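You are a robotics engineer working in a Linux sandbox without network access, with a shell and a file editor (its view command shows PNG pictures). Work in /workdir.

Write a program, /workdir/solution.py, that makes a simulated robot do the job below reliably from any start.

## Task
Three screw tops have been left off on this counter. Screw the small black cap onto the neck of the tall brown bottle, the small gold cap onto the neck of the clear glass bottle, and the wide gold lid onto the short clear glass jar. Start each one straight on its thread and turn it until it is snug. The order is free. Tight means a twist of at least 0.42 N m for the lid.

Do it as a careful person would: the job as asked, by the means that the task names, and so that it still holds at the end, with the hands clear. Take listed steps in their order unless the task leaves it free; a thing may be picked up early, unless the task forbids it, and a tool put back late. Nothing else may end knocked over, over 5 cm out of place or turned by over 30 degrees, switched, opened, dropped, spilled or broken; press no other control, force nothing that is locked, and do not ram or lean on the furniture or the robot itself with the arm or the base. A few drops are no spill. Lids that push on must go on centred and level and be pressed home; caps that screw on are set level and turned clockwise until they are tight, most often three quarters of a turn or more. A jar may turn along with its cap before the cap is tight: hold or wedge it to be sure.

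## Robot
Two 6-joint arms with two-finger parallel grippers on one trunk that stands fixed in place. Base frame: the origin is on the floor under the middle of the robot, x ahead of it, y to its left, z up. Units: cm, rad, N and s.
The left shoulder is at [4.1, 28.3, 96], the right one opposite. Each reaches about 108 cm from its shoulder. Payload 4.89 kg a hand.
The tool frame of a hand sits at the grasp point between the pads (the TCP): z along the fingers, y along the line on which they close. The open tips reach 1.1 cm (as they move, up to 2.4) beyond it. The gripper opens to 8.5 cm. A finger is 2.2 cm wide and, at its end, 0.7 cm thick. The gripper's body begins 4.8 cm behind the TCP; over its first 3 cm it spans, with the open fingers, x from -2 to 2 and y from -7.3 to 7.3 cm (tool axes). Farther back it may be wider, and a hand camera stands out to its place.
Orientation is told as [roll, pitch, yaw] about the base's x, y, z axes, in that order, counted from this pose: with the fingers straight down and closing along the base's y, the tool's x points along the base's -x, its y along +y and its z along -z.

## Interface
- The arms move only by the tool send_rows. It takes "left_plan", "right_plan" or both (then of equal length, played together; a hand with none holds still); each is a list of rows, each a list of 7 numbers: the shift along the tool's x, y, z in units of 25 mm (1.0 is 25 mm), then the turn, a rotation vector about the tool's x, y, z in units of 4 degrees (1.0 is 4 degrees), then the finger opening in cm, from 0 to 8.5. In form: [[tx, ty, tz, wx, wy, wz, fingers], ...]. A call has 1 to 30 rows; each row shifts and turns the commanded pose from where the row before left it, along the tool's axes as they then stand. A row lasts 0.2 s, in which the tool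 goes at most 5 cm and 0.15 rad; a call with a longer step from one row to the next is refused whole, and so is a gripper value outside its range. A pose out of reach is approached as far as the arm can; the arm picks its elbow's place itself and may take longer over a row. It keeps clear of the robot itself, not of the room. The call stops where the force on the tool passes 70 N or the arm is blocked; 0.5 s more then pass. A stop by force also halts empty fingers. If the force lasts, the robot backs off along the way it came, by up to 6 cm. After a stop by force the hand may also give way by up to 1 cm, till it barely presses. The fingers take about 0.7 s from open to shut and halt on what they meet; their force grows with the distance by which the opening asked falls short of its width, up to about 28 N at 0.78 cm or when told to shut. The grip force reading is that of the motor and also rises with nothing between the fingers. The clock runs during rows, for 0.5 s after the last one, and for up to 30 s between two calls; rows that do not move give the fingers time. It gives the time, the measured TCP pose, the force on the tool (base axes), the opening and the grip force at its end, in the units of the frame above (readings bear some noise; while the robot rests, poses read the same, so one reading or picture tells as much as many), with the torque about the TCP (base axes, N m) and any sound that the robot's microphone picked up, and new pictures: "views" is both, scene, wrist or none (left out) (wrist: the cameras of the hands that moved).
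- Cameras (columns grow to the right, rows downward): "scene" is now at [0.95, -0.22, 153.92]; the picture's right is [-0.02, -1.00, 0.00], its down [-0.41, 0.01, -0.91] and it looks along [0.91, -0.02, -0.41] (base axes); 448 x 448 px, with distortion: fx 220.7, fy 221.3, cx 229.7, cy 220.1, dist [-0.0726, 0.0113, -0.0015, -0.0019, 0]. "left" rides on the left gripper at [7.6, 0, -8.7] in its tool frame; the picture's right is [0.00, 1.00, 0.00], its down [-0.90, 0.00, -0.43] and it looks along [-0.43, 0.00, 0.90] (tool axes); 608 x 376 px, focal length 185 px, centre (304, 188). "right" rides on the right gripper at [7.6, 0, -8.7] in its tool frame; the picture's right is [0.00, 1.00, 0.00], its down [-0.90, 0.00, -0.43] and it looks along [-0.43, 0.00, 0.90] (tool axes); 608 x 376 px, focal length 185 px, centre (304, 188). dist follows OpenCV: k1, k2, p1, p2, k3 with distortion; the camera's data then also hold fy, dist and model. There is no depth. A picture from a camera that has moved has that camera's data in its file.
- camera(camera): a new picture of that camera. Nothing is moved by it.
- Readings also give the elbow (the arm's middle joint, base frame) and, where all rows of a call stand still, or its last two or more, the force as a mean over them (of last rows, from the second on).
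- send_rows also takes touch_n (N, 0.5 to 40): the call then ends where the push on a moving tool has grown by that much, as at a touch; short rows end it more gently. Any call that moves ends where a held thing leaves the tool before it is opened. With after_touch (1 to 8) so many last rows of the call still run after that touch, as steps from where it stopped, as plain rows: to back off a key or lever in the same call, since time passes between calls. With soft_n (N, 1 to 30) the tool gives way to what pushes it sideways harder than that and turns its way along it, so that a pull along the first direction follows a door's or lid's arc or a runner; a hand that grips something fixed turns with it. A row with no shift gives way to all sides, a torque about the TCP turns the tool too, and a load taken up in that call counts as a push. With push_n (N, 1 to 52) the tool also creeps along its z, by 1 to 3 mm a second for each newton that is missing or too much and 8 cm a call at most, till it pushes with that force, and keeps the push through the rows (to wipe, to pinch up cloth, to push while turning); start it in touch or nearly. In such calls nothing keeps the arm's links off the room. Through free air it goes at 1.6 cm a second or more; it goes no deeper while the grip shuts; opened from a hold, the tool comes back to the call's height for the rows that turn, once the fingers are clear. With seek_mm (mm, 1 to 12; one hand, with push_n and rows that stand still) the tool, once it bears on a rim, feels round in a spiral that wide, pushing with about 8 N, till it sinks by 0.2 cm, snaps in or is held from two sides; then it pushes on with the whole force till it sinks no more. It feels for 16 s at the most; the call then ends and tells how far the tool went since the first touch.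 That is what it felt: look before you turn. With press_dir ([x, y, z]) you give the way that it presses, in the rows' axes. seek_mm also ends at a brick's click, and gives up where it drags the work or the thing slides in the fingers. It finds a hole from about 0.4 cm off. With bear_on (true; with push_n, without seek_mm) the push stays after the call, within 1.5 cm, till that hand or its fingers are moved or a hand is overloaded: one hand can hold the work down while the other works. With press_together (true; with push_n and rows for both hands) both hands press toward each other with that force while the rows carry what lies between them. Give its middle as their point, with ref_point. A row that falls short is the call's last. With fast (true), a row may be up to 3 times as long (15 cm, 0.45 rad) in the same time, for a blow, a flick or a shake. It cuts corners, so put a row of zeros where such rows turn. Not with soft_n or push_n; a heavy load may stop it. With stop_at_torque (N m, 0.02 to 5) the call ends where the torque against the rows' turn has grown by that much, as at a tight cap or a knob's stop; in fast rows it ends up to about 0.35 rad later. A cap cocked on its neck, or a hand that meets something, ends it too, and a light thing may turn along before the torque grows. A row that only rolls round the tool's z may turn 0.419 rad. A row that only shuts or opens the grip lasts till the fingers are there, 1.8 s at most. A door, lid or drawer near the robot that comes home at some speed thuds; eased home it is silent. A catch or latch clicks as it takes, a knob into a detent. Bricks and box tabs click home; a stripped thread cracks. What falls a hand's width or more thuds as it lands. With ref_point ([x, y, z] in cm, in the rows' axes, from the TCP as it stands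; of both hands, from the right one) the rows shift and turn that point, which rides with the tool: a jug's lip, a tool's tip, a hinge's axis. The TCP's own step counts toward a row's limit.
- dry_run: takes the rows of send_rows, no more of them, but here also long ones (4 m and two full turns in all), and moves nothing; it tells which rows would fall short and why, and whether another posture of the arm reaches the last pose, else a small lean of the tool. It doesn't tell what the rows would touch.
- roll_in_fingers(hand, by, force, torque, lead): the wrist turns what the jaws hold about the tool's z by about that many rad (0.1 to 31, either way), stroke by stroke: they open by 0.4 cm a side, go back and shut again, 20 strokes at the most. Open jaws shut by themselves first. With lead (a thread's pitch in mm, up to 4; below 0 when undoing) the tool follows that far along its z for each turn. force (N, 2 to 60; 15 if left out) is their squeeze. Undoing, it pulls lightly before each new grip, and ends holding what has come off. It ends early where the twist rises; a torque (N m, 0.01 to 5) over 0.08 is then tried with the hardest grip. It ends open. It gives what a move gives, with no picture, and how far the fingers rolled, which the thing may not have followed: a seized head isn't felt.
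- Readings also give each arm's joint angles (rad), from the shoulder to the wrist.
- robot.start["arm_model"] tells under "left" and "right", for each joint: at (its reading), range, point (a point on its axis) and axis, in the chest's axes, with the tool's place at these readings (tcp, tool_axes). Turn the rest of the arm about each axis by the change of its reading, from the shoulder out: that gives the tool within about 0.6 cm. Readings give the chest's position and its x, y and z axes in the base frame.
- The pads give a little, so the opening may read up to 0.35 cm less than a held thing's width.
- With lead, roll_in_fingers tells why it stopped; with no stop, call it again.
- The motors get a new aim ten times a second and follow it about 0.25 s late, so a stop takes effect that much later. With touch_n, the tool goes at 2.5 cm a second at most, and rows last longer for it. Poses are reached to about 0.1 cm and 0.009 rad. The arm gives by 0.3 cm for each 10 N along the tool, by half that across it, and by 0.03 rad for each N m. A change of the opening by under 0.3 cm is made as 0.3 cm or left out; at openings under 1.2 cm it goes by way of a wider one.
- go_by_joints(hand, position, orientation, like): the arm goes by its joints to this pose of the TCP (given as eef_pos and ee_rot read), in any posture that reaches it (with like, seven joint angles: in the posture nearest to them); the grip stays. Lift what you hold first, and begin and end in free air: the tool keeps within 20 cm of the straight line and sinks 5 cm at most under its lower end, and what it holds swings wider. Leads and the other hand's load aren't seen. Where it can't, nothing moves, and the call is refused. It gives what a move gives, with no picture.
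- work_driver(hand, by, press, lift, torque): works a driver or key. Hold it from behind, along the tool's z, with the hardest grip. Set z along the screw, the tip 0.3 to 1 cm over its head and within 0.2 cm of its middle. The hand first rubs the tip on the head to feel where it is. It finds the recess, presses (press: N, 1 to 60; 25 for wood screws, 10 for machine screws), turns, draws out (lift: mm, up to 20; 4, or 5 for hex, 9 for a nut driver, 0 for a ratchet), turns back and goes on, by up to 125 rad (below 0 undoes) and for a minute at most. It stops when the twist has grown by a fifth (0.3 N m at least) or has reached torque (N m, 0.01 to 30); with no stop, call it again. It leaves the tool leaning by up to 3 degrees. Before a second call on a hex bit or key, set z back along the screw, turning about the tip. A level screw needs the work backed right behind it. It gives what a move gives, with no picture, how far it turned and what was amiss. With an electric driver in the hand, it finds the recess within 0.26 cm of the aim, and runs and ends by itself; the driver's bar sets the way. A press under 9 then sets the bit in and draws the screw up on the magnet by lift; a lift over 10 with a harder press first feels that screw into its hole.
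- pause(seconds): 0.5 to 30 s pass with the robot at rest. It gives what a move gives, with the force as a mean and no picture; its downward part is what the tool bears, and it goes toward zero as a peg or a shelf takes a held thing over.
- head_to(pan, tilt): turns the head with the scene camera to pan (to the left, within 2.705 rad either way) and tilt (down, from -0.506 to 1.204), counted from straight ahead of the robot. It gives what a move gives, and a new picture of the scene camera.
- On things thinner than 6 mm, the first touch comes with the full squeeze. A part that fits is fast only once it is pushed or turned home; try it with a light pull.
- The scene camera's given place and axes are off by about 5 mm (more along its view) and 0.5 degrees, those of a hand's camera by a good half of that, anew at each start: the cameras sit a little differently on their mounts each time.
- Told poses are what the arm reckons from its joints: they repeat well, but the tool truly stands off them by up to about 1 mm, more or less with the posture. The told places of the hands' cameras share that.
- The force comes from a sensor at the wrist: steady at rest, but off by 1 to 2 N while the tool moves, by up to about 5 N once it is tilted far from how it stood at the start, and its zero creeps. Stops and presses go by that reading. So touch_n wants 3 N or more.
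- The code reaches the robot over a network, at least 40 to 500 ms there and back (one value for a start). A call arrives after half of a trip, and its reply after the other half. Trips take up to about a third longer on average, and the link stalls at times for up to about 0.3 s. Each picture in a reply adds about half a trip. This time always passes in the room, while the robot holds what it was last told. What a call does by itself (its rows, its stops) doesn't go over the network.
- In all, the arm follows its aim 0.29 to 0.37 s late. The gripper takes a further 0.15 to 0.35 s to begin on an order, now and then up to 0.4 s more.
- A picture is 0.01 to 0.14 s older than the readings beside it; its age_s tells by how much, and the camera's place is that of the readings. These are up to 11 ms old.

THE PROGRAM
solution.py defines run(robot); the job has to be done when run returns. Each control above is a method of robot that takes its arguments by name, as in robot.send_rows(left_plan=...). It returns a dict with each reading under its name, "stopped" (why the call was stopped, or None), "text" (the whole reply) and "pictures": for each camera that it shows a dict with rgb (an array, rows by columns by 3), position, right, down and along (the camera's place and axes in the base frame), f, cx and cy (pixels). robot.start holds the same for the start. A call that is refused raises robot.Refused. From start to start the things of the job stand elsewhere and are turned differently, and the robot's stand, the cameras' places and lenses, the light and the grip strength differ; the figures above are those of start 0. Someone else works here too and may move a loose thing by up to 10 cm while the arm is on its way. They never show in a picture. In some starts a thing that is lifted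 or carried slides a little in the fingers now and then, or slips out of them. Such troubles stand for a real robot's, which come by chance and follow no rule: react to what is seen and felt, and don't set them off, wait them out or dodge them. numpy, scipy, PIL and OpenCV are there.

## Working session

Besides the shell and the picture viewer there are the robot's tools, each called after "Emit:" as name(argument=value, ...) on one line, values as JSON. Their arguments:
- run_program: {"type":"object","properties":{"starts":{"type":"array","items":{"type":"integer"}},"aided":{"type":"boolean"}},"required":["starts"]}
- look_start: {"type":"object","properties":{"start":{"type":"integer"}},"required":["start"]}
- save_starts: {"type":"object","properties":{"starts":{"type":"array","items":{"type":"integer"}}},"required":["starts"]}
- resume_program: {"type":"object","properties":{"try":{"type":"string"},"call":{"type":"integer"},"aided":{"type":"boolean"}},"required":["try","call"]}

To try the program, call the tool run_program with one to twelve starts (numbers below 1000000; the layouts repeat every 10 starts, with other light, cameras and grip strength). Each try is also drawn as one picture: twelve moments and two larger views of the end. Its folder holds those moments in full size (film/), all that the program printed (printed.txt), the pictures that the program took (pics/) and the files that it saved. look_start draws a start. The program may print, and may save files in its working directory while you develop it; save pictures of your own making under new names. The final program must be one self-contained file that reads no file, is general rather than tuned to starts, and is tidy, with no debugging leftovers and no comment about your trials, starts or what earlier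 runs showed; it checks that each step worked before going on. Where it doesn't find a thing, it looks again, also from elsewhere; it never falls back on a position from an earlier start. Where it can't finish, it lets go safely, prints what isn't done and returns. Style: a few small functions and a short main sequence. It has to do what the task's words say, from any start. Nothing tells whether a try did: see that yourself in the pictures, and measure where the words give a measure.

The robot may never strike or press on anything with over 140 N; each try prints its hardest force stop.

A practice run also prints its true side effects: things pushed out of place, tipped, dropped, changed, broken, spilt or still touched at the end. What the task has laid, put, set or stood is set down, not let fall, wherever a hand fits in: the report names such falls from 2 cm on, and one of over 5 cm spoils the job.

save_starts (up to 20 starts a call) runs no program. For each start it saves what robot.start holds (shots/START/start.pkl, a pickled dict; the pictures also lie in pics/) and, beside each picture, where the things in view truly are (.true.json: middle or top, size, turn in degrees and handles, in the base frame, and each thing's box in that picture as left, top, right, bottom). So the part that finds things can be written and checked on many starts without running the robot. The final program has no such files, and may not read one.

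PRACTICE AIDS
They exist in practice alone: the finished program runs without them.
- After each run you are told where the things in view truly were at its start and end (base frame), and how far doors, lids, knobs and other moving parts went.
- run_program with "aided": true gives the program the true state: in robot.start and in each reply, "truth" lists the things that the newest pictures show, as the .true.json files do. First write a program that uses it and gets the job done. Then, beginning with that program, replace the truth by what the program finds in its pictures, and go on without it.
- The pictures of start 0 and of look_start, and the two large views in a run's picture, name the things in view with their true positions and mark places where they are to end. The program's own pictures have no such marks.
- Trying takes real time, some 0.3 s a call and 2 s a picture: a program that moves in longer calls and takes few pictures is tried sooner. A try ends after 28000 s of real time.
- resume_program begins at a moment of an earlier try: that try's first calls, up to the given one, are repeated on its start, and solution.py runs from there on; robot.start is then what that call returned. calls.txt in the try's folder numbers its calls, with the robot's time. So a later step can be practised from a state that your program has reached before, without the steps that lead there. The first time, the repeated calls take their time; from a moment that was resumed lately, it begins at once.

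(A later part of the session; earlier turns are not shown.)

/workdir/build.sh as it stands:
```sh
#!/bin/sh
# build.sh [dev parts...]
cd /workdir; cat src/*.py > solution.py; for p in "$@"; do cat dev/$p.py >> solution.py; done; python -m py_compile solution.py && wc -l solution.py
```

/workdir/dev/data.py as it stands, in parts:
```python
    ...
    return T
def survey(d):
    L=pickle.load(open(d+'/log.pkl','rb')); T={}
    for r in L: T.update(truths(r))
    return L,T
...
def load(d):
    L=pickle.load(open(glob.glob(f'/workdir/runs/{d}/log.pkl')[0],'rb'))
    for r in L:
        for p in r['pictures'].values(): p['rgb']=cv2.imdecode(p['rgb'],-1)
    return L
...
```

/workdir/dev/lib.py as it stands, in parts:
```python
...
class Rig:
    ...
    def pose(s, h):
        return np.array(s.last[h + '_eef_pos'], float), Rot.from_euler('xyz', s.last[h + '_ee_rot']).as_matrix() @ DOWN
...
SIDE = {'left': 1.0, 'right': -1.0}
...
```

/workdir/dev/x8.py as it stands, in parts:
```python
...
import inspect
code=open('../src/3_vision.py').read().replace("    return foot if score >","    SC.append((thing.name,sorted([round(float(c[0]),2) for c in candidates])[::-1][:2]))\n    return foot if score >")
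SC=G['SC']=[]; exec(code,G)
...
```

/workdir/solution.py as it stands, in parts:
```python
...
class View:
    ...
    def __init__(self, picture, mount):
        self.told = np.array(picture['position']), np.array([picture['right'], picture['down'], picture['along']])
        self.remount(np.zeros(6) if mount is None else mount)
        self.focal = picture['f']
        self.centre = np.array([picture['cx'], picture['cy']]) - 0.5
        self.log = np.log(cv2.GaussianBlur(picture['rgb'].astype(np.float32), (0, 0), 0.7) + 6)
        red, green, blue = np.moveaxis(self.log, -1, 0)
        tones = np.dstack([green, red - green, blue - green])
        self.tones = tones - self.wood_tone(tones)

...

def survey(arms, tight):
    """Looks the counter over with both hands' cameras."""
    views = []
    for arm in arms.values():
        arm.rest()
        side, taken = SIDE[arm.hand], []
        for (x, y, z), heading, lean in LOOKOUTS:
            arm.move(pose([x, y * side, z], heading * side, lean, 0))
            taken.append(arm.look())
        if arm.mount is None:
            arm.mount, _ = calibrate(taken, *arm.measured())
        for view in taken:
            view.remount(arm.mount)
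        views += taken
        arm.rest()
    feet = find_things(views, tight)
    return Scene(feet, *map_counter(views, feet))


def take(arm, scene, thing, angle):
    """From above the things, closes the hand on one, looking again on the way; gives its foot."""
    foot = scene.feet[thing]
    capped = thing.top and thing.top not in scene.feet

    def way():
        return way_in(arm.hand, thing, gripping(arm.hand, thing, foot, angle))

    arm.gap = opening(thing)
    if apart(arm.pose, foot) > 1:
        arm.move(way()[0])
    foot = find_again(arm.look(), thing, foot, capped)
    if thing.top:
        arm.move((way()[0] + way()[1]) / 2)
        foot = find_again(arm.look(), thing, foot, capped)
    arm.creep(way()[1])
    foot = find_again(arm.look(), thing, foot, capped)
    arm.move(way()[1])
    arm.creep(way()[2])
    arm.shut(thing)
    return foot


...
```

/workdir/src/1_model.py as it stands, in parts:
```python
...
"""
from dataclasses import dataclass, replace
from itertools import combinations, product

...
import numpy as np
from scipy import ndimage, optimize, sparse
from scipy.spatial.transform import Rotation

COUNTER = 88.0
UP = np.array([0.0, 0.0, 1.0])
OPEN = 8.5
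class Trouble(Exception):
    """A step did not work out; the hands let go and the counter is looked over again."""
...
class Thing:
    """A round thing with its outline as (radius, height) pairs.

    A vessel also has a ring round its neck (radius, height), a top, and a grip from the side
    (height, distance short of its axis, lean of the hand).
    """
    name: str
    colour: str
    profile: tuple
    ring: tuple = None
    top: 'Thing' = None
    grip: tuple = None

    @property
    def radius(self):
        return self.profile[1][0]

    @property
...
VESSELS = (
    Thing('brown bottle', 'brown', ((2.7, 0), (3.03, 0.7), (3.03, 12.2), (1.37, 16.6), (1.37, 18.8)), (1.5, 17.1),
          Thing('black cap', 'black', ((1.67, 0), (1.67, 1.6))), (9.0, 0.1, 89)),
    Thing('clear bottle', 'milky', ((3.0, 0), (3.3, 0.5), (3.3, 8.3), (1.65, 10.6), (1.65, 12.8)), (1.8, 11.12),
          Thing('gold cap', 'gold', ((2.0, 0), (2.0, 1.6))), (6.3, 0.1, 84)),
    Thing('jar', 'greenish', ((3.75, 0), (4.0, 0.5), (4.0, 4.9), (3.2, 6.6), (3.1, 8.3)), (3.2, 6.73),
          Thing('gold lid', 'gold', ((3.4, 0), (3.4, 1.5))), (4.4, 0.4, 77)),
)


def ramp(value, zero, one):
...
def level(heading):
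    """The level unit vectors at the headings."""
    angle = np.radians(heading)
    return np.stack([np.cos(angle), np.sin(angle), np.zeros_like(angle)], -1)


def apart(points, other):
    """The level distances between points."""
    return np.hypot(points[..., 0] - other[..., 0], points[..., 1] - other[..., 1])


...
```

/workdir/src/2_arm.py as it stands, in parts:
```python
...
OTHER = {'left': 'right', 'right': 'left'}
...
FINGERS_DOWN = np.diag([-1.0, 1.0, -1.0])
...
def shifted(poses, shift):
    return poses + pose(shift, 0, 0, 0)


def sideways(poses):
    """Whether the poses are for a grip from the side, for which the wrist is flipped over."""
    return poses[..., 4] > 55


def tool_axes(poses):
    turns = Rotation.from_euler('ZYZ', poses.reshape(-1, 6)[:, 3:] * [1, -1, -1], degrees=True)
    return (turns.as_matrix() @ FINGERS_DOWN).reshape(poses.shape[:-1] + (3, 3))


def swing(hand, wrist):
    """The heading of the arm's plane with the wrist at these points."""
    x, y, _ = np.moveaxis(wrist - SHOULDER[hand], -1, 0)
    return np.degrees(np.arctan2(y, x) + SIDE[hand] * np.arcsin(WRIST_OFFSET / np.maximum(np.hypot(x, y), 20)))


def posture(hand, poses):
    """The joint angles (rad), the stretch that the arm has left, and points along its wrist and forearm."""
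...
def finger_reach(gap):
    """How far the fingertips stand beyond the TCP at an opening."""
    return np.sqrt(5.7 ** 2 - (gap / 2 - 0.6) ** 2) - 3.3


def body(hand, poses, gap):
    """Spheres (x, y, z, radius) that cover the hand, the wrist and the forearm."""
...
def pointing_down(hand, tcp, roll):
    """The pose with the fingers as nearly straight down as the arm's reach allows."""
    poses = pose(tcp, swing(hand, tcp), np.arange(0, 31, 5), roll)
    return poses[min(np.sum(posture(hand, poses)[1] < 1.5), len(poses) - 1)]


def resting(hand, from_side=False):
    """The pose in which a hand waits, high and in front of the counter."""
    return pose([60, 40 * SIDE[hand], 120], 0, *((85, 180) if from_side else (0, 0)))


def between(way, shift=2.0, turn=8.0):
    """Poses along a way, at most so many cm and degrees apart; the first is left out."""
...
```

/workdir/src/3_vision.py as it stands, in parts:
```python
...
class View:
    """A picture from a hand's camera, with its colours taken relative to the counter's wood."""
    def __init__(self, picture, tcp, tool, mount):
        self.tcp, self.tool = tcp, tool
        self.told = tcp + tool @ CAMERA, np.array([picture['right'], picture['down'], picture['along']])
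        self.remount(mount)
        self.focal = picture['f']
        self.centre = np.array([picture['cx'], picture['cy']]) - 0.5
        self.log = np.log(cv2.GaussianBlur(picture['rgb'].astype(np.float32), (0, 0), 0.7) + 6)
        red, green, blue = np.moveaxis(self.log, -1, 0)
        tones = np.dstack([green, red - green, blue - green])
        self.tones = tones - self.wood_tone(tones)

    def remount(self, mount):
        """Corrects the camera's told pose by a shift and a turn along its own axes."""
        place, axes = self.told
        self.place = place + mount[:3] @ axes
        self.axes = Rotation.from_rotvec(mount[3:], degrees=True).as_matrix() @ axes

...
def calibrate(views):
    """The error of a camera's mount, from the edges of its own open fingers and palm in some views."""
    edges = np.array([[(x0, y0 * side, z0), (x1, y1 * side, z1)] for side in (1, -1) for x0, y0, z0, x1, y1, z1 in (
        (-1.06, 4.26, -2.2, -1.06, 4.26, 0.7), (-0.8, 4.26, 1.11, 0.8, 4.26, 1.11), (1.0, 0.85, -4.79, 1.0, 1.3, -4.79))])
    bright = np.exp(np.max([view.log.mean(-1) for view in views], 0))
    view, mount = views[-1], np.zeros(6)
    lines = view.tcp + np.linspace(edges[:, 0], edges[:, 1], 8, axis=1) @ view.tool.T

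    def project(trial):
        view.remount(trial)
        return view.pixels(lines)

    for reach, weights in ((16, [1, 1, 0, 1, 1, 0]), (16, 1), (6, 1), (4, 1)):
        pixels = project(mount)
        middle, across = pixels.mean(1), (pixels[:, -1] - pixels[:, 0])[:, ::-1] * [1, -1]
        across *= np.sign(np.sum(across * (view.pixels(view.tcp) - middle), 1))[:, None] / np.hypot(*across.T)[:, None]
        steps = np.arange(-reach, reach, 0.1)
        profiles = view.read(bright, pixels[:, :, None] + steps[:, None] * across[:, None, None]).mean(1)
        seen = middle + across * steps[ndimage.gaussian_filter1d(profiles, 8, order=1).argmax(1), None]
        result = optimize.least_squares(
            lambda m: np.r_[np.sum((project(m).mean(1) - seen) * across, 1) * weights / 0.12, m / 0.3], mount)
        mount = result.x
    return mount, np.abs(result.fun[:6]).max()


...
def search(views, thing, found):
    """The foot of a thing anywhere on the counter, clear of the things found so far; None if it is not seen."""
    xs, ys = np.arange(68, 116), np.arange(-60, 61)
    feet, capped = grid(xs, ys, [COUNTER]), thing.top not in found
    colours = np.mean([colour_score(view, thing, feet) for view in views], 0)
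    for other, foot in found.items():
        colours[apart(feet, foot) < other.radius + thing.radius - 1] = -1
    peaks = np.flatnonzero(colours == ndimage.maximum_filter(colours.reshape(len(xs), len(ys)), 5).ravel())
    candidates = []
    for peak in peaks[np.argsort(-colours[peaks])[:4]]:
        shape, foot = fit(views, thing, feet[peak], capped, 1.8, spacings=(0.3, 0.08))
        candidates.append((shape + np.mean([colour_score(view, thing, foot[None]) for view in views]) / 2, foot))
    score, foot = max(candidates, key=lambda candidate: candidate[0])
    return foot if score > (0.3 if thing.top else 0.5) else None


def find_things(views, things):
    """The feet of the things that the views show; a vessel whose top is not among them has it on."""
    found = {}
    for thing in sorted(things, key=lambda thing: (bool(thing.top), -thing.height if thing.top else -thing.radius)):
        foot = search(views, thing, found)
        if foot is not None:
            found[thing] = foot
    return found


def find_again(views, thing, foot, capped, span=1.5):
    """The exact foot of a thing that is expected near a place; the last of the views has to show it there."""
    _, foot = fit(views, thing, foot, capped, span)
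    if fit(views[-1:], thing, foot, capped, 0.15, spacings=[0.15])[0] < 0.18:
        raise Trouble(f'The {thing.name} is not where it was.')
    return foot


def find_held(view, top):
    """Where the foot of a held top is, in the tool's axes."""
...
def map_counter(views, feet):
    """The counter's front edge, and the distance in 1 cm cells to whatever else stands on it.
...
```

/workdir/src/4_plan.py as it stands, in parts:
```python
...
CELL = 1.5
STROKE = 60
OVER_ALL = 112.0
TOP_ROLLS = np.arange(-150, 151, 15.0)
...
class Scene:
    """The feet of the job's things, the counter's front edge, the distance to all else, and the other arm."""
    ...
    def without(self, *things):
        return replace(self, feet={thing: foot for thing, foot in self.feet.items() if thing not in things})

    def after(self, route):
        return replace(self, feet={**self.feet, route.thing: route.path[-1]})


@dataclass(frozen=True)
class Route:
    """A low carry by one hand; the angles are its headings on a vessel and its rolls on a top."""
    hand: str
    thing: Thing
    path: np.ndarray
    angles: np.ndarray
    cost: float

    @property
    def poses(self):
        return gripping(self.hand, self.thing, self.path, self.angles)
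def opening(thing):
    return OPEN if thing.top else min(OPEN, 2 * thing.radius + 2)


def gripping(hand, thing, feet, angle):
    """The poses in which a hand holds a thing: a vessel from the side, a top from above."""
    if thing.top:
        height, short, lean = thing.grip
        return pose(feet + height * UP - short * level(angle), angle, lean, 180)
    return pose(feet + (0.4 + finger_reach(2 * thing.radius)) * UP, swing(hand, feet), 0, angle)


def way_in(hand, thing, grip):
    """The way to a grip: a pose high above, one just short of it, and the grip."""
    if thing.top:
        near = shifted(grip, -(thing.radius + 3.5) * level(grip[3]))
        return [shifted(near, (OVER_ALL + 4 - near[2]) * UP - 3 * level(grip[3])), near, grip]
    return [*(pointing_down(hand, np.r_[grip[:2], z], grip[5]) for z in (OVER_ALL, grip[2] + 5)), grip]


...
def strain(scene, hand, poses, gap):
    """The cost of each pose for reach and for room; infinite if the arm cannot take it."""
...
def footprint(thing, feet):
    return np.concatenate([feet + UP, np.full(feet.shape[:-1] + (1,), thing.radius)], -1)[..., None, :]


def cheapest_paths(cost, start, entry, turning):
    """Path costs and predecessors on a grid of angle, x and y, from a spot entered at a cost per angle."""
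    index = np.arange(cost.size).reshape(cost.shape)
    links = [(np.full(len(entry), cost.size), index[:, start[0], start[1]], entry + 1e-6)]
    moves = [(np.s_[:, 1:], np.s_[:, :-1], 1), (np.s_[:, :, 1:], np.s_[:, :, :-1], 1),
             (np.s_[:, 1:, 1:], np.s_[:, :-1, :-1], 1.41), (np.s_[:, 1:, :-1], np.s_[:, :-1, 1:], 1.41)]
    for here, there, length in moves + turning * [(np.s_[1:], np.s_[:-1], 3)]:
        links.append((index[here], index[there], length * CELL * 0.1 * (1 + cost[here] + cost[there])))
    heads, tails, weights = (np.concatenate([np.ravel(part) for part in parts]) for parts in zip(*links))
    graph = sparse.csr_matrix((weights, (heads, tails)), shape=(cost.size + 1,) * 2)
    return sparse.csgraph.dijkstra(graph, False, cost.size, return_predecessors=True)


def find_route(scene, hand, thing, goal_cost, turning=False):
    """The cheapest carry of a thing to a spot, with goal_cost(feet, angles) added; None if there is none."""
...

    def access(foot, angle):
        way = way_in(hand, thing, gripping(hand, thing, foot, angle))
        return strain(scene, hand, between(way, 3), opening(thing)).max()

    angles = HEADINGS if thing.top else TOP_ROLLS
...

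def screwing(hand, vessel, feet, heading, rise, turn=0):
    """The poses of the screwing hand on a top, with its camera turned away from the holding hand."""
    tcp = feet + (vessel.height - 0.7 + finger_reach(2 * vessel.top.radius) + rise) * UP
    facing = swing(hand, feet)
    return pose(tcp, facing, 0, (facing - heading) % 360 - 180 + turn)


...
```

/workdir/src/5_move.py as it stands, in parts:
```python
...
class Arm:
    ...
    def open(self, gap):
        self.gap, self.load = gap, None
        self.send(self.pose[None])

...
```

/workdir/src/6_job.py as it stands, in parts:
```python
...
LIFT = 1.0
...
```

```bash
cd /workdir/dev && cat scenes.py draw.py && python - <<'EOF'
import pickle,numpy as np
np.set_printoptions(precision=1,suppress=True,linewidth=220)
S=pickle.load(open('scenes.pkl','rb'))
for k in range(10):
    f,e,c=S[k]; print(k,round(e,1),' '.join(f'{n[:7]}{p[:2]}' for n,p in sorted(f.items())))
EOF
ls ../shots | head -30; cat ../shots/0/pics/*scene*.true.json | head -c 1500
```

```text
from data import *
G=src('1','2','3','4'); globals().update(G)
from PIL import Image
THINGS=[*VESSELS,*(v.top for v in VESSELS)]
out={};ims=[]
for d in sorted(glob.glob('../runs/009*')):
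    L,T=survey(d); V,M=calviews(G,L)
    feet={t:np.r_[T[t.name][:2],88.] for t in THINGS}
    t0=time.time(); edge,cl=map_counter(V,feet); print(d[-2:],edge,time.time()-t0)
    out[int(d[-1])]=({t.name:f for t,f in feet.items()},edge,cl)
    h=(cl<0).sum(2)
    im=cv2.applyColorMap(np.uint8(np.minimum(h,15)*17),cv2.COLORMAP_JET)[::-1,::-1,::-1]
    ims.append(cv2.resize(im,None,fx=4,fy=4,interpolation=0))
pickle.dump(out,open('scenes.pkl','wb'))
Image.fromarray(np.hstack([np.vstack(ims[:5]),np.vstack(ims[5:])])).save('m.png')
import plans
from plans import *
from PIL import Image
K=4
def px(p): return (int((60-p[1])*K),int((112-p[0])*K))
def draw(scene,r,way=None):
    h=(scene.clutter<0).sum(2)
    g=np.uint8(255-np.minimum(h,12)*14)[52::-1,130:10:-1]
    im=np.dstack([cv2.resize(g,None,fx=K,fy=K,interpolation=0)]*3); im=np.vstack([im,np.full((6*K,im.shape[1],3),255,np.uint8)]).copy()
    cv2.line(im,px((scene.edge,60)),px((scene.edge,-60)),(0,0,0))
    for t,f in scene.feet.items(): cv2.circle(im,px(f),int(t.radius*K),{'b':(150,70,0),'c':(100,150,255),'j':(0,170,0),'g':(220,180,0)}[t.name[0]] if t.name!='black cap' else (0,0,0),-1)
    for p,c in ((r.poses[0],(255,0,0)),(r.poses[-1],(200,0,200))):
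        for s in body(r.hand,p,opening(r.thing))[:(13 if r.thing.top else 8)]: cv2.circle(im,px(s),int(s[3]*K),c,1)
    for f in r.path: cv2.circle(im,px(f),1,(255,0,0),-1)
    cv2.circle(im,px(r.path[-1]),int(r.thing.radius*K),(200,0,200),2)
    if way is not None:
        for s in body(OTHER[r.hand],way[-1],opening(r.thing.top))[[0,2,4,6,13,15]]: cv2.circle(im,px(s),int(s[3]*K),(0,150,150),1)
    cv2.putText(im,rs(r),(2,12),0,.4,(0,0,200))
    return im
def run(scene):
    ims=[]; homes={v:scene.feet[v] for v in VESSELS}; todo=list(VESSELS)
    while todo:
        job=choose_job(scene,todo)
        if not job: ims.append(draw(scene,Route('left',todo[0],scene.feet[todo[0]][None],np.zeros(1),999))); break
        for r in job.clearing: ims.append(draw(scene,r)); scene=scene.after(r)
        c,way=plan_fetch(scene,job.route); ims.append(draw(scene,job.route,way))
        v=job.route.thing; scene=scene.without(v.top); todo.remove(v)
    return ims
def sheet(ims):
    while len(ims)%3: ims.append(ims[0]*0)
    Image.fromarray(np.vstack([np.hstack(ims[i:i+3]) for i in range(0,len(ims),3)])).save('m.png')
if __name__=='__main__':
    ims=[]
    for k in map(int,sys.argv[1]):
        f,edge,cl=S[k]; ims+=run(Scene({t:f[t.name] for t in THINGS},edge,cl))
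    sheet(ims)
0 73.5 black c[82. 18.] brown b[94.7  9.5] clear b[ 82.1 -14.8] gold ca[ 82. -23.] gold li[81.  3.] jar[84.3 29.4]
1 72.5 black c[82. 13.] brown b[92.3 12.3] clear b[ 83.1 -18. ] gold ca[ 82. -28.] gold li[81. -2.] jar[79.4 26.5]
2 72.5 black c[82. 18.] brown b[96.9  1.8] clear b[ 80.6 -13.1] gold ca[ 82. -23.] gold li[81.  3.] jar[85.6 27.8]
3 73.5 black c[82. 18.] brown b[101.9   0.4] clear b[ 80.4 -10.6] gold ca[ 82. -23.] gold li[81.  3.] jar[78.1 29.7]
4 68.5 black c[77.  8.] brown b[71.9 17.7] clear b[ 86.3 -20.9] gold ca[ 77. -33.] gold li[76. -7.] jar[83.  20.4]
5 73.5 black c[82.  8.] brown b[99.1  2.9] clear b[ 78.6 -42.2] gold ca[ 82. -33.] gold li[81. -7.] jar[85.8 18.8]
6 77.5 black c[87.  8.] brown b[ 96.8 -13.9] clear b[ 82.3 -22.2] gold ca[ 87. -33.] gold li[86. -7.] jar[94.4 18.1]
7 68.5 black c[77. 13.] brown b[88.3  8.7] clear b[ 79.5 -14.2] gold ca[ 77. -28.] gold li[76. -2.] jar[81.6 22.3]
8 73.5 black c[82. 13.] brown b[95.6 -8.7] clear b[ 83.  -14.7] gold ca[ 82. -28.] gold li[81. -2.] jar[83.9 24.6]
9 73.5 black c[82. 13.] brown b[96.8  7.6] clear b[91.2 -7.2] gold ca[ 82. -28.] gold li[81. -2.] jar[84.  24.3]
0
1
10
11
12
13
14
15
16
17
18
19
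2
3
4
5
6
7
8
9
{"time_s": 0.0, "things": [{"name": "almond oil bottle", "centre": [94.7, 9.5, 97.4], "size": [6.2, 6.2, 18.8], "yaw": 118.0, "tilt": 0, "foot_top_z": [88.0, 106.8], "box": [199, 228, 213, 265]}, {"name": "gift bottle", "centre": [82.1, -14.8, 94.4], "size": [6.6, 6.6, 12.8], "yaw": -129.0, "tilt": 0, "foot_top_z": [88.0, 100.8], "box": [251, 253, 266, 281]}, {"name": "empty salt jar", "centre": [84.3, 29.4, 92.1], "size": [8.0, 8.0, 8.3], "yaw": -104.0, "tilt": 0, "foot_top_z": [88.0, 96.3], "box": [152, 258, 172, 280]}, {"name": "lid", "centre": [82.0, 18.0, 88.8], "size": [3.4, 3.4, 1.6], "yaw": 0.0, "tilt": 0, "foot_top_z": [88.0, 89.6], "box": [183, 273, 190, 280]}]}
```

```bash
cd /workdir && python - <<'EOF'
s=open('src/1_model.py').read()
s=s.replace('''from dataclasses import dataclass, replace
''','''from collections import Counter
from dataclasses import dataclass, replace
''').replace('''from scipy import ndimage, optimize, sparse
''','''from scipy import ndimage, optimize
from scipy.sparse import csgraph, csr_matrix
''')
s=s.replace('''    """A round thing with its outline as (radius, height) pairs.

    A vessel also has''','''    """A round thing: its colour, the score from which it counts as seen, and its outline as (radius, height).

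    A vessel also has''')
s=s.replace('''    colour: str
''','''    colour: str
    clarity: float
''')
s=s.replace("'brown', ((2.7","'brown', 0.2, ((2.7").replace("'black', ((1.67","'black', 0.65, ((1.67").replace("'milky', ((3.0","'milky', 0.35, ((3.0").replace("'gold', ((2.0","'gold', 0.42, ((2.0").replace("'greenish', ((3.75","'greenish', 0.3, ((3.75").replace("'gold', ((3.4","'gold', 0.65, ((3.4")
s=s.replace('''(4.4, 0.4, 77)),
)
''','''(4.4, 0.4, 77)),
)
TOPS = tuple(vessel.top for vessel in VESSELS)
''')
open('src/1_model.py','w').write(s)

s=open('src/3_vision.py').read()
s=s.replace("score > (0.3 if thing.top else 0.5)","score > thing.clarity")
s=s.replace('''def find_things(views, things):
    """The feet of the things that the views show; a vessel whose top is not among them has it on."""
    found = {}
    for thing in sorted(things, key=lambda thing: (bool(thing.top), -thing.height if thing.top else -thing.radius)):
''','''def find_things(views, things):
    """The feet of those things that the views show; a vessel whose top is not found has it on."""
    found = {}
    for thing in things:
''')
s=s.replace("    return mount, np.abs(result.fun[:6]).max()","    return mount if np.abs(result.fun[:6]).max() < 4 else np.zeros(6)")
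open('src/3_vision.py','w').write(s)

s=open('src/4_plan.py').read()
s=s.replace("sparse.csr_matrix","csr_matrix").replace("sparse.csgraph.dijkstra","csgraph.dijkstra")
s=s.replace('''def way_in(hand, thing, grip):
    """The way to a grip: a pose high above, one just short of it, and the grip."""
    if thing.top:
        near = shifted(grip, -(thing.radius + 3.5) * level(grip[3]))
        return [shifted(near, (OVER_ALL + 4 - near[2]) * UP - 3 * level(grip[3])), near, grip]
    return [*(pointing_down(hand, np.r_[grip[:2], z], grip[5]) for z in (OVER_ALL, grip[2] + 5)), grip]
''','''def way_in(hand, grip):
    """The way to a grip: a pose above all things, one just short of the grip, and the grip."""
    if sideways(grip):
        near = shifted(grip, 2.5 * UP - 7.2 * level(grip[3]))
        return [shifted(near, (OVER_ALL + 4 - near[2]) * UP - 3 * level(grip[3])), near, grip]
    heights = max(OVER_ALL, grip[2] + 5), grip[2] + 5
    return [*(pointing_down(hand, np.r_[grip[:2], z], grip[5]) for z in heights), grip]
''')
s=s.replace('''    def access(foot, angle):
        way = way_in(hand, thing, gripping(hand, thing, foot, angle))
        return strain(scene, hand, between(way, 3), opening(thing)).max()
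''','''    def access(foot, angle):
        way = [resting(hand, bool(thing.top)), *way_in(hand, gripping(hand, thing, foot, angle))]
        return strain(scene.with_arm(OTHER[hand], resting(OTHER[hand]), OPEN), hand, between(way, 3), opening(thing)).max()
''')
s=s.replace('''        return replace(self, feet={**self.feet, route.thing: route.path[-1]})
''','''        return replace(self, feet={**self.feet, route.thing: route.path[-1]})

    def with_arm(self, hand, held_pose, gap):
        """The robot itself keeps a wide berth round an arm's wrist and forearm."""
        spheres = body(hand, held_pose, gap)
        spheres[-6:, 3] += 3
        return replace(self, arm=spheres)

    def at_work(self, route):
        return self.after(route).with_arm(route.hand, route.poses[-1], 2 * route.thing.radius)

    def capped(self, thing):
        return bool(thing.top) and thing.top not in self.feet
''')
a=s.index('def screwing('); 
s=s[:a]+'''def screwing(hand, vessel, feet, heading, rise=0, turn=0):
    """The poses of the screwing hand on a top, with its camera turned away from the holding hand."""
    tcp = feet + (vessel.seat + 0.45 + finger_reach(2 * vessel.top.radius) + rise) * UP
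    facing = swing(hand, feet)
    return pose(tcp, facing, 0, (facing - heading) % 360 - 180 + turn)


def work_cost(scene, hand, vessel, feet, headings):
    """How hard it is for a hand to screw on the top with the vessel held at each foot and heading."""
    poses = [screwing(hand, vessel, feet, headings, *place) for place in ((4, 0), (0, -STROKE / 2), (0, STROKE / 2))]
    cost = strain(scene.without(vessel, vessel.top), hand, np.array(poses), opening(vessel.top)).max(0)
    return cost if scene.capped(vessel) else cost + 3 * np.exp(vessel.radius + 5.5 - apart(feet, scene.feet[vessel.top]))


def way_to_neck(route):
    """The screwing hand's way from its rest to where it looks down on the held vessel."""
    hand = OTHER[route.hand]
    above = screwing(hand, route.thing, route.path[-1], route.angles[-1], 4)
    return [resting(hand), pointing_down(hand, np.r_[above[:2], max(OVER_ALL, above[2])], above[5]), above]


def plan_fetch(scene, route):
    """The cost of the screwing hand's moves, and its way on from the held vessel to the top's grip."""
    hand, top, to_neck = OTHER[route.hand], route.thing.top, way_to_neck(route)
    _, high, above = to_neck

    def cost(way):
        steps = between(to_neck + way, 3)
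        return strain(scene.at_work(route).without(top), hand, steps, opening(top)).max() + 0.01 * len(steps)

    if scene.capped(route.thing):
        return cost([]), []
    options = []
    for roll, z in product(TOP_ROLLS, {above[2], high[2], high[2] + 4}):
        _, near, grip = way_in(hand, gripping(hand, top, scene.feet[top], roll))
        way = [*(pointing_down(hand, np.r_[place[:2], z], place[5]) for place in (above, grip)), near, grip]
        options.append((cost(way) + 0.1 * (z - above[2]), way))
    return min(options, key=lambda option: option[0])


def pick_cost(scene, hand, top, feet):
    """How hard it is for a hand to pick up a top from each foot."""
    spots, which = np.unique(feet, axis=0, return_inverse=True)
    poses = gripping(hand, top, spots[:, None], TOP_ROLLS[::2])
    return strain(scene.without(top), hand, poses, opening(top)).min(1)[which.ravel()]


def plan_pass(scene, top, route):
    """The carry by which a job's holding hand brings the top into the other hand's reach."""
    return find_route(scene, route.hand, top, lambda feet, _: pick_cost(scene, OTHER[route.hand], top, feet))


def plan_aside(scene, thing, route):
    """The cheapest carry that takes a thing out of the way of a job's route and of its screwing hand."""
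    screwer, vessel = OTHER[route.hand], route.thing
    holder = body(route.hand, np.r_[between(way_in(route.hand, route.poses[0]), 3), route.poses], OPEN)
    worker = body(screwer, screwing(screwer, vessel, route.path[-1], route.angles[-1]), OPEN)
    swept = np.vstack([*holder, worker, footprint(vessel, route.path)[:, 0]])
    swept = swept[swept[:, 2] - swept[:, 3] < COUNTER + thing.height + 1]

    def goal_cost(feet, _):
        spots, which = np.unique(feet, axis=0, return_inverse=True)
        cost = 20 * np.exp(thing.radius - (apart(spots[:, None], swept) - swept[:, 3]).min(1))[which.ravel()]
        return cost + pick_cost(scene.at_work(route), screwer, thing, feet) if thing is vessel.top else cost

    return cheapest(find_route(scene, hand, thing, goal_cost) for hand in SIDE)


def cheapest(plans):
    return min(filter(None, plans), key=lambda plan: plan.cost, default=None)


@dataclass(frozen=True)
class Job:
    """The carries that clear the way, and the vessel's own route to where its top is screwed on."""
    clearing: list
    route: Route
    cost: float


def plan_job(scene, vessel, holder, aside, cost, limit):
    """A job on a vessel with this hand holding it and these things carried aside; None if over the limit."""
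    screwer, top, free = OTHER[holder], vessel.top, scene.without(*aside)
    carries = [(plan_aside, thing) for thing in aside]
    if top in scene.feet and posture(screwer, gripping(screwer, top, scene.feet[top], 0))[1] < 1:
        carries.insert(0, (plan_pass, top))
        cost += 0 if top in aside else np.inf
    cost += sum(10 if thing.top else 4 for _, thing in carries)
    route = cost < limit and find_route(free, holder, vessel, lambda *ends: work_cost(free, screwer, vessel, *ends), True)
    if not route:
        return None
    clearing, cost = [], cost + route.cost
    for planner, thing in carries:
        carry = cost < limit and planner(scene, thing, route)
        if not carry:
            return None
        scene, cost = scene.after(carry), cost + carry.cost
        clearing.append(carry)
    cost += plan_fetch(scene, route)[0]
    return Job(clearing, route, cost) if cost < limit else None


def choose_job(scene, vessels, attempts):
    """The easiest job on any of the vessels, or None; things are carried aside only where it takes that."""
    best = None
    for count, enough in enumerate((12, 22, 40, 0)):
        for vessel, holder in product(vessels, SIDE):
            for aside in combinations(scene.without(vessel).feet, count):
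                best = plan_job(scene, vessel, holder, aside, 5 * attempts[vessel, holder] ** 2, best.cost if best else 150) or best
        if best and best.cost < enough:
            break
    return best


def plan_return(scene, hand, vessel, home):
    """A route that brings a vessel back to its place, or None."""
    route = find_route(scene, hand, vessel, lambda feet, _: np.where(apart(feet, home) < 3, 10 * apart(feet, home), np.inf))
    if route and apart(route.path[-1], home) < CELL:
        route.path[-1] = home
    return route
'''
open('src/4_plan.py','w').write(s)
EOF
cat > src/5_move.py <<'EOF'


# ---------------------------------------------------------------- moving

class Arm:
    """One arm, with the pose and opening it was last told, the thing it holds, and its trail.

    The trail is the way out for an empty hand, and the way back to where it took its load otherwise.
    """

    def __init__(self, robot, hand):
        self.robot, self.hand = robot, hand
        self.gap, self.load, self.mount = OPEN, None, np.zeros(6)
        self.go_by_joints(resting(hand))

    def read(self, name):
        return np.array(self.reply[f'{self.hand}_{name}'])

    def measured(self):
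        return self.read('eef_pos'), Rotation.from_euler('xyz', self.read('ee_rot')).as_matrix() @ FINGERS_DOWN

    def errors(self, poses):
        """How far the tool is from each pose, with a degree counted as a quarter of a cm."""
        tcp, axes = self.measured()
        return np.linalg.norm(poses[..., :3] - tcp, axis=-1) + 10 * np.linalg.norm(tool_axes(poses) - axes, axis=(-2, -1))

    def go_by_joints(self, goal):
        orientation = Rotation.from_matrix(tool_axes(goal) @ FINGERS_DOWN).as_euler('xyz')
        self.robot.go_by_joints(hand=self.hand, position=goal[:3].tolist(), orientation=orientation.tolist(),
                                like=posture(self.hand, goal)[0].tolist())
        self.reply = self.robot.pause(seconds=0.5)
        self.pose, self.aim, self.trail = goal, self.measured(), [goal]

    def send(self, steps, views='none', **options):
        """Sends one row for each pose; tells whether the tool got to the last of them."""
        rows, aim = [], self.aim
        for step in steps:
            (tcp, axes), aim = aim, (step[:3], tool_axes(step))
            turn = Rotation.from_matrix(axes.T @ aim[1]).as_rotvec(degrees=True)
            rows.append(np.r_[(aim[0] - tcp) @ axes / 2.5, turn / 4, self.gap].tolist())
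        self.reply = self.robot.send_rows(**{f'{self.hand}_plan': rows}, views=views, **options)
        arrived = not self.reply['stopped'] and 'push_n' not in options
        if arrived and self.errors(steps[-1]) > 1.2:
            self.reply = {**self.reply, **self.robot.pause(seconds=0.6), 'pictures': self.reply['pictures']}
            arrived = self.errors(steps[-1]) < 1.2
        if arrived:
            self.pose, self.aim = steps[-1], aim
        else:
            self.pose, self.aim = np.r_[self.read('eef_pos'), steps[self.errors(steps).argmin(), 3:]], self.measured()
        return arrived

    def follow(self, way, pace, turn=8, **options):
        """Goes along the poses at so many cm and degrees a row; tells whether it got there."""
        steps = between([self.pose, *way], pace, turn)
        arrived = all(self.send(steps[i:i + 30], **options) for i in range(0, len(steps), 30))
        reached = len(way) if arrived else min(range(len(way)), key=lambda leg: self.errors(between([self.trail[-1], *way][leg:leg + 2])).min())
        for place in [*way[:reached], self.pose]:
            self.trail = [*takewhile(lambda earlier: np.abs(earlier - place).max() > 0.5, self.trail), place]
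        if self.load and not self.grips(self.load):
            lost = self.load
            self.open(opening(lost))
            raise Trouble(f'The {lost.name} slipped from the {self.hand} hand.')
        return arrived

    def move(self, *way, pace=4.5, turn=8):
        if not self.follow(way, pace, turn):
            raise Trouble(f"The {self.hand} arm was held up: {self.reply['stopped'] or 'it fell short'}.")

    def touches(self, goal, force=5, pace=0.3):
        """Creeps to a pose; tells whether it was stopped by a touch, twice at the same place."""
        last = np.inf
        while not self.follow([goal], pace, touch_n=force):
            if np.linalg.norm(self.pose[:3] - last) < 0.2:
                return True
            last = self.pose[:3]
        return False

    def creep(self, goal):
        if self.touches(goal, 8, 0.5):
            raise Trouble(f'The {self.hand} hand met something on its way.')

    def press(self, force, **options):
        self.send(np.tile(self.pose, (5, 1)), push_n=force, **options)

    def grips(self, thing):
        return abs(self.read('finger_gap') + 0.1 - 2 * thing.radius) < 0.3

    def open(self, gap):
        self.gap, self.load = gap, None
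        self.send(self.pose[None])
        self.trail = way_in(self.hand, self.pose)

    def shut(self, thing):
        self.gap = 0
        self.send(self.pose[None])
        if not self.grips(thing):
            self.open(opening(thing))
            raise Trouble(f'The {self.hand} hand missed the {thing.name}.')
        self.load, self.trail = thing, [self.pose]

    def look(self):
        self.send(self.pose[None], 'wrist')
        self.aim = self.measured()
        return View(self.reply['pictures'][self.hand], *self.aim, self.mount)

    def set_down(self):
        """Lowers the load until the counter bears it, and lets go."""
        self.touches(shifted(self.pose, -(LIFT + 1.6) * UP))
        self.open(opening(self.load))

    def rest(self, from_side=None):
        """Takes the empty hand back along its trail to its rest, and turns the wrist as wanted."""
        self.move(*self.trail[::-1], pace=3)
        self.gap = OPEN
        self.move(resting(self.hand, sideways(self.pose)))
        self.trail = [self.pose]
        if from_side not in (None, sideways(self.pose)):
            self.go_by_joints(resting(self.hand, from_side))
EOF
grep -n "pause" dev/e*.py dev/lib.py | head -3
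```

```text
(no output)
```

```bash
cd /workdir && cat > src/5_move.py <<'EOF'


# ---------------------------------------------------------------- moving

LIFT = 1.0


class Arm:
    """One arm, with the pose and the opening that it was last told, the thing that it holds, and its trail.

    The trail leads an empty hand back out into free air, and a loaded one back to where it took its load.
    """

    def __init__(self, robot, hand):
        self.robot, self.hand = robot, hand
        self.gap, self.load, self.mount = OPEN, None, None
        self.go_by_joints(resting(hand))

    def read(self, name):
        return np.array(self.reply[f'{self.hand}_{name}'])

    def measured(self):
        return self.read('eef_pos'), Rotation.from_euler('xyz', self.read('ee_rot')).as_matrix() @ FINGERS_DOWN

    def errors(self, poses):
        """How far the tool is from each pose, with a degree counted as a quarter of a cm."""
        tcp, axes = self.measured()
        return np.linalg.norm(poses[..., :3] - tcp, axis=-1) + 10 * np.linalg.norm(tool_axes(poses) - axes, axis=(-2, -1))

    def go_by_joints(self, goal):
        orientation = Rotation.from_matrix(tool_axes(goal) @ FINGERS_DOWN).as_euler('xyz')
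        self.reply = self.robot.go_by_joints(hand=self.hand, position=goal[:3].tolist(), orientation=orientation.tolist(),
                                             like=posture(self.hand, goal)[0].tolist())
        self.pose, self.aim, self.trail = goal, (goal[:3], tool_axes(goal)), [goal]

    def play(self, rows, views='none', **options):
        plan = [[*map(float, row), float(self.gap)] for row in rows]
        self.reply = self.robot.send_rows(**{f'{self.hand}_plan': plan}, views=views, **options)

    def halt_near(self, steps):
        """Takes note that the tool has stopped somewhere along the steps."""
        self.pose, self.aim = np.r_[self.read('eef_pos'), steps[self.errors(steps).argmin(), 3:]], self.measured()

    def send(self, steps, **options):
        """Sends the rows for a few poses; tells whether the tool got to the last of them."""
        rows, aim = [], self.aim
        for step in steps:
            (tcp, axes), aim = aim, (step[:3], tool_axes(step))
            shift, turn = (aim[0] - tcp) @ axes, Rotation.from_matrix(axes.T @ aim[1]).as_rotvec(degrees=True)
            parts = int(max(np.linalg.norm(shift) / 4.9, np.linalg.norm(turn) / 8.5)) + 1
            rows += [np.r_[shift / 2.5, turn / 4] / parts] * parts
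        self.play(rows, **options)
        if not self.reply['stopped'] and self.errors(steps[-1]) > 1.2:
            self.play(np.zeros((2, 6)))
        if self.reply['stopped'] or self.errors(steps[-1]) > 1.2:
            self.halt_near(steps)
            return False
        self.pose, self.aim = steps[-1], aim
        return True

    def follow(self, way, pace, turn=8, **options):
        """Goes along the poses at so many cm and degrees a row; tells whether it got there."""
        steps, marks = between([self.pose, *way], pace, turn), between([self.pose, *way], 4.5)
        arrived = all(self.send(steps[i:i + 26], **options) for i in range(0, len(steps), 26))
        self.trail += [*marks[:None if arrived else self.errors(marks).argmin()]]
        if self.load and not self.grips(self.load):
            lost = self.load
            self.open(opening(lost))
            raise Trouble(f'The {lost.name} slipped from the {self.hand} hand.')
        return arrived

    def move(self, *way, pace=4.5):
        if not self.follow(way, pace):
            raise Trouble(f"The {self.hand} arm was held up: {self.reply['stopped'] or 'it fell short'}")

    def touches(self, goal, force=5, pace=0.3):
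        """Creeps to a pose; tells whether it was stopped by a touch, twice at the same place."""
        last = np.inf
        while not self.follow([goal], pace, touch_n=force):
            if np.linalg.norm(self.pose[:3] - last) < 0.2:
                return True
            last = self.pose[:3]
        return False

    def creep(self, goal):
        if self.touches(goal, 8, 0.5):
            raise Trouble(f'The {self.hand} hand met something on its way.')

    def press(self, force, **options):
        self.play(np.zeros((5, 6)), push_n=force, **options)
        self.halt_near(self.pose[None])

    def grips(self, thing):
        return abs(self.read('finger_gap') + 0.1 - 2 * thing.radius) < 0.3

    def open(self, gap):
        self.gap, self.load = gap, None
        self.play(np.zeros((1, 6)))
        self.trail = way_in(self.hand, self.pose)

    def shut(self, thing):
        self.gap = 0
        self.play(np.zeros((1, 6)))
        if not self.grips(thing):
            self.open(opening(thing))
            raise Trouble(f'The {self.hand} hand missed the {thing.name}.')
        self.load, self.trail = thing, [self.pose]

    def look(self):
        self.play(np.zeros((1, 6)), 'wrist')
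        self.aim = self.measured()
        return View(self.reply['pictures'][self.hand], *self.aim, self.mount)

    def set_down(self):
        """Lowers the load until it is borne, and lets go."""
        self.touches(shifted(self.pose, -(LIFT + 1.6) * UP))
        self.open(opening(self.load))

    def withdraw(self):
        """Puts down what the hand holds, and takes it back along its trail to its rest."""
        if self.load and self.pose[2] > self.trail[0][2] + 2 * LIFT:
            back = [place for place in self.trail[::-1] if place[2] > self.trail[0][2] + LIFT]
            self.move(*back, shifted(self.trail[0], LIFT * UP), pace=2.5)
        if self.load:
            self.set_down()
        self.move(*self.trail[::-1])
        self.gap = OPEN
        self.move(resting(self.hand, sideways(self.pose)))
        self.trail = [self.pose]

    def turn_wrist(self, from_side):
        """At rest, gets ready for a grip from the side or from above."""
        if sideways(self.pose) != from_side:
            self.go_by_joints(resting(self.hand, from_side))
EOF
cat > src/6_job.py <<'EOF'


# ---------------------------------------------------------------- the steps of the job

SNUG, TIGHT = 0.46, 0.56
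LOOKOUTS = ((((71, 38, 118), 0, 25), ((71, 13, 118), 0, 25), ((80, 26, 122), -15, 20)),
            (((78, 44, 119), -20, 15), ((84, 8, 119), -25, 20), ((66, 24, 116), 0, 35)))


def look_over(arm, lookouts):
    """Views of the counter from one hand; its first ones also tell how its camera is mounted."""
    side, views = SIDE[arm.hand], []
    arm.turn_wrist(False)
    for (x, y, z), heading, lean in lookouts:
        arm.move(pose([x, y * side, z], heading * side, lean, 0))
        views.append(arm.look())
    arm.trail = [resting(arm.hand)]
    arm.withdraw()
    if arm.mount is None:
        arm.mount = calibrate(views)
        for view in views:
            view.remount(arm.mount)
    return views


def survey(arms, tight):
    """Finds the vessels, the loose tops and all else on the counter, from further places if one is missing."""
    things, views = [vessel.top for vessel in VESSELS[::-1] if vessel not in tight] + [*VESSELS], []
    for lookouts in LOOKOUTS:
        latest = [view for arm in arms.values() for view in look_over(arm, lookouts)]
        views += latest
        feet = find_things(latest, things, feet if views != latest else {})
        if len(feet) == len(things):
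            break
    return Scene(feet, *map_counter(views, feet))


def take(arm, scene, thing, angle):
    """From above, closes the hand on a thing, looking again on the way; gives the thing's foot."""
    foot, views = scene.feet[thing], []

    def way():
        return way_in(arm.hand, gripping(arm.hand, thing, foot, angle))

    arm.gap = opening(thing)
    if apart(arm.pose, foot) > 1:
        arm.move(way()[0])
    for part in (0.5, 1, None) if thing.top else (1, None):
        views.append(arm.look())
        foot = find_again(views, thing, foot, scene.capped(thing))
        high, near, _ = way()
        arm.creep(high + (part or 1) * (near - high))
    arm.creep(way()[2])
    arm.shut(thing)
    return foot


def carry(arm, poses):
    """Carries the load low over the counter, sets it down and lets go."""
    if len(poses) > 1:
        arm.move(*shifted(np.array([arm.pose, *poses[1:]]), LIFT * UP), pace=1.6)
        arm.set_down()
    else:
        arm.open(opening(arm.load))


def move_thing(arm, scene, route):
    arm.turn_wrist(bool(route.thing.top))
    take(arm, scene, route.thing, route.angles[0])
    carry(arm, route.poses)
    arm.withdraw()


def hold(holder, screwer, vessel, foot, capped):
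    """Gets the holding hand squarely round the vessel, as the other hand sees it; gives the vessel's foot."""
    for _ in range(3):
        foot = find_again([screwer.look()], vessel, foot, capped, 2.4)
        along = level(holder.pose[3])
        shortfall = (foot - holder.pose[:3]) @ along - vessel.grip[1]
        if abs(shortfall) < 0.6:
            return foot
        holder.open(OPEN)
        holder.creep(shifted(holder.pose, shortfall * along))
        holder.shut(vessel)
    raise Trouble(f'The {vessel.name} does not stay in the {holder.hand} hand.')


def set_on(arm, vessel, foot, heading):
    """Lowers the held top level on to the neck until it sinks to the thread, and lets go."""
    seat = screwing(arm.hand, vessel, foot, heading, 0.2)
    for reach in (5, 8):
        arm.move(shifted(seat, 2.2 * UP))
        seat[:3] = foot + (vessel.seat + 0.15) * UP - tool_axes(seat) @ find_held(arm.look(), vessel.top)
        arm.move(shifted(seat, 1.6 * UP))
        if not arm.touches(shifted(seat, -UP), 4, 0.2):
            break
        for options in ({}, {'seek_mm': reach}):
            arm.press(6, **options)
            if arm.pose[2] < seat[2] + 0.4:
                arm.open(opening(vessel.top))
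                return
    raise Trouble(f'The {vessel.top.name} did not find the neck.')


def stroke(arm, top, start, end, torque):
    """Turns the top once, but no further than to this twist, and lets go; tells whether it ran free."""
    arm.move(start)
    arm.shut(top)
    free = arm.follow([end], 1, 7, stop_at_torque=torque)
    arm.open(2 * top.radius + 1)
    return free


def run_down(arm, top, start, end):
    """Turns the top clockwise to the end of its thread; one that binds too soon is undone again."""
    for count in range(12):
        if stroke(arm, top, start, end, 0.2):
            continue
        if count * STROKE + arm.pose[5] - start[5] > 150:
            return
        for _ in range(360 // STROKE):
            stroke(arm, top, end, start, 1.0)
        break
    raise Trouble(f'The {top.name} did not run down its thread.')


def tighten(arm, top, start, end):
    """Turns the top on in small steps until the wrist feels that it is tight."""
    arm.move(start)
    zero, twist = arm.read('ft_torque')[2], 0
    arm.shut(top)
    while twist < TIGHT and arm.pose[5] < end[5]:
        arm.move(arm.pose + [0, 0, 0, 0, 0, np.clip((TIGHT - twist) / 0.03, 1.5, 8)])
        twist = max(twist, arm.read('ft_torque')[2] - zero)
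    arm.open(opening(top))
    if twist < SNUG:
        raise Trouble(f'The {top.name} took only {twist:.2f} N m.')


def screw_on(holder, screwer, scene, route):
    """With the vessel in the holding hand, fetches its top, sets it on and turns it tight."""
    vessel, heading = route.thing, route.angles[-1]
    screwer.move(*way_to_neck(route))
    foot = hold(holder, screwer, vessel, route.path[-1], scene.capped(vessel))
    if not scene.capped(vessel):
        over, raised, near, grip = plan_fetch(scene, route)[1]
        screwer.move(over, raised)
        take(screwer, scene, vessel.top, grip[5])
        screwer.move(near, raised, over, pace=2.5)
        set_on(screwer, vessel, foot, heading)
        screwer.move(screwing(screwer.hand, vessel, foot, heading, 4))
        foot = (foot + find_again([screwer.look()], vessel, foot, True)) / 2
    start, end = (screwing(screwer.hand, vessel, foot, heading, 0, turn) for turn in (-STROKE / 2, STROKE / 2))
    screwer.gap = opening(vessel.top)
    screwer.move(shifted(start, 3 * UP))
    screwer.creep(start)
    run_down(screwer, vessel.top, start, end)
    tighten(screwer, vessel.top, start, end)


def do_job(arms, scene, job, tight):
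    for route in job.clearing:
        move_thing(arms[route.hand], scene, route)
        scene = scene.after(route)
    route, vessel = job.route, job.route.thing
    holder, screwer = arms[route.hand], arms[OTHER[route.hand]]
    screwer.turn_wrist(False)
    holder.turn_wrist(True)
    route.path[0] = take(holder, scene, vessel, route.angles[0])
    carry(holder, route.poses)
    holder.move(route.poses[-1])
    holder.shut(vessel)
    screw_on(holder, screwer, scene, route)
    tight.add(vessel)
    screwer.withdraw()
    carry(holder, route.poses[::-1])
    holder.withdraw()


def let_go(arms):
    """Withdraws both hands, the upper one first; tells whether they got clear."""
    for _ in range(3):
        try:
            for arm in sorted(arms.values(), key=lambda arm: sideways(arm.pose)):
                arm.withdraw()
            return True
        except Trouble as trouble:
            print(trouble)
    return False


def run(robot):
    arms = {hand: Arm(robot, hand) for hand in SIDE}
    homes, tight, attempts, astray = {}, set(), Counter(), []
    for _ in range(16):
        try:
            scene = survey(arms, tight)
            homes = {**scene.feet, **homes}
            seen = [vessel for vessel in VESSELS if vessel in scene.feet]
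            astray = [vessel for vessel in seen if apart(scene.feet[vessel], homes[vessel]) > 3.5]
            waiting = [v for v in seen if v not in tight and sum(attempts[v, hand] for hand in SIDE) < 4]
            if job := choose_job(scene, waiting, attempts):
                attempts[job.route.thing, job.route.hand] += 1
                do_job(arms, scene, job, tight)
            elif route := cheapest(plan_return(scene, hand, v, homes[v]) for hand in SIDE for v in astray):
                move_thing(arms[route.hand], scene, route)
            else:
                break
        except (Trouble, robot.Refused) as trouble:
            print(trouble)
            if not let_go(arms):
                break
    for vessel in VESSELS:
        print(f"The {vessel.top.name} is {'' if vessel in tight else 'NOT '}tight on the {vessel.name}"
              f"{', which is NOT back in its place' if vessel in astray else ''}.")
EOF
python - <<'EOF'
s=open('/workdir/src/3_vision.py').read()
s=s.replace("        self.remount(mount)\n","        self.remount(np.zeros(6) if mount is None else mount)\n",1)
s=s.replace('''def find_things(views, things):
    """The feet of those things that the views show; a vessel whose top is not found has it on."""
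    found = {}
    for thing in things:
        foot = search(views, thing, found)
        if foot is not None:
            found[thing] = foot
    return found


''','')
open('/workdir/src/3_vision.py','w').write(s)
s=open('/workdir/src/6_job.py').read()
a=s.index('def survey'); b=s.index('def take')
s=s[:a]+'''def survey(arms, tight):
    """Finds the loose tops, the vessels and all else on the counter, from further places if one is missing."""
    things = [vessel.top for vessel in VESSELS[::-1] if vessel not in tight] + [*VESSELS]
    feet, all_views = {}, []
    for lookouts in LOOKOUTS:
        views = [view for arm in arms.values() for view in look_over(arm, lookouts)]
        all_views += views
        for thing in things:
            if thing not in feet and (foot := search(views, thing, feet)) is not None:
                feet[thing] = foot
        if len(feet) == len(things):
            break
    return Scene(feet, *map_counter(all_views, feet))


'''+s[b:]
a=s.index('    for part in (0.5, 1, None)'); b=s.index('    arm.creep(way()[2])')
s=s[:a]+'''    for part in (0.5, 1, 1) if thing.top else (1, 1):
        views.append(arm.look())
        foot = find_again(views, thing, foot, scene.capped(thing))
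        high, near, _ = way()
        arm.creep(high + part * (near - high))
'''+s[b:]
open('/workdir/src/6_job.py','w').write(s)
EOF
python -V; sed -i '/^TOPS = /d' src/1_model.py; ./build.sh; grep -n "sys.version\|python" runs/00*/printed.txt | head -2
```

```text
Python 3.13.15
1039 solution.py
```

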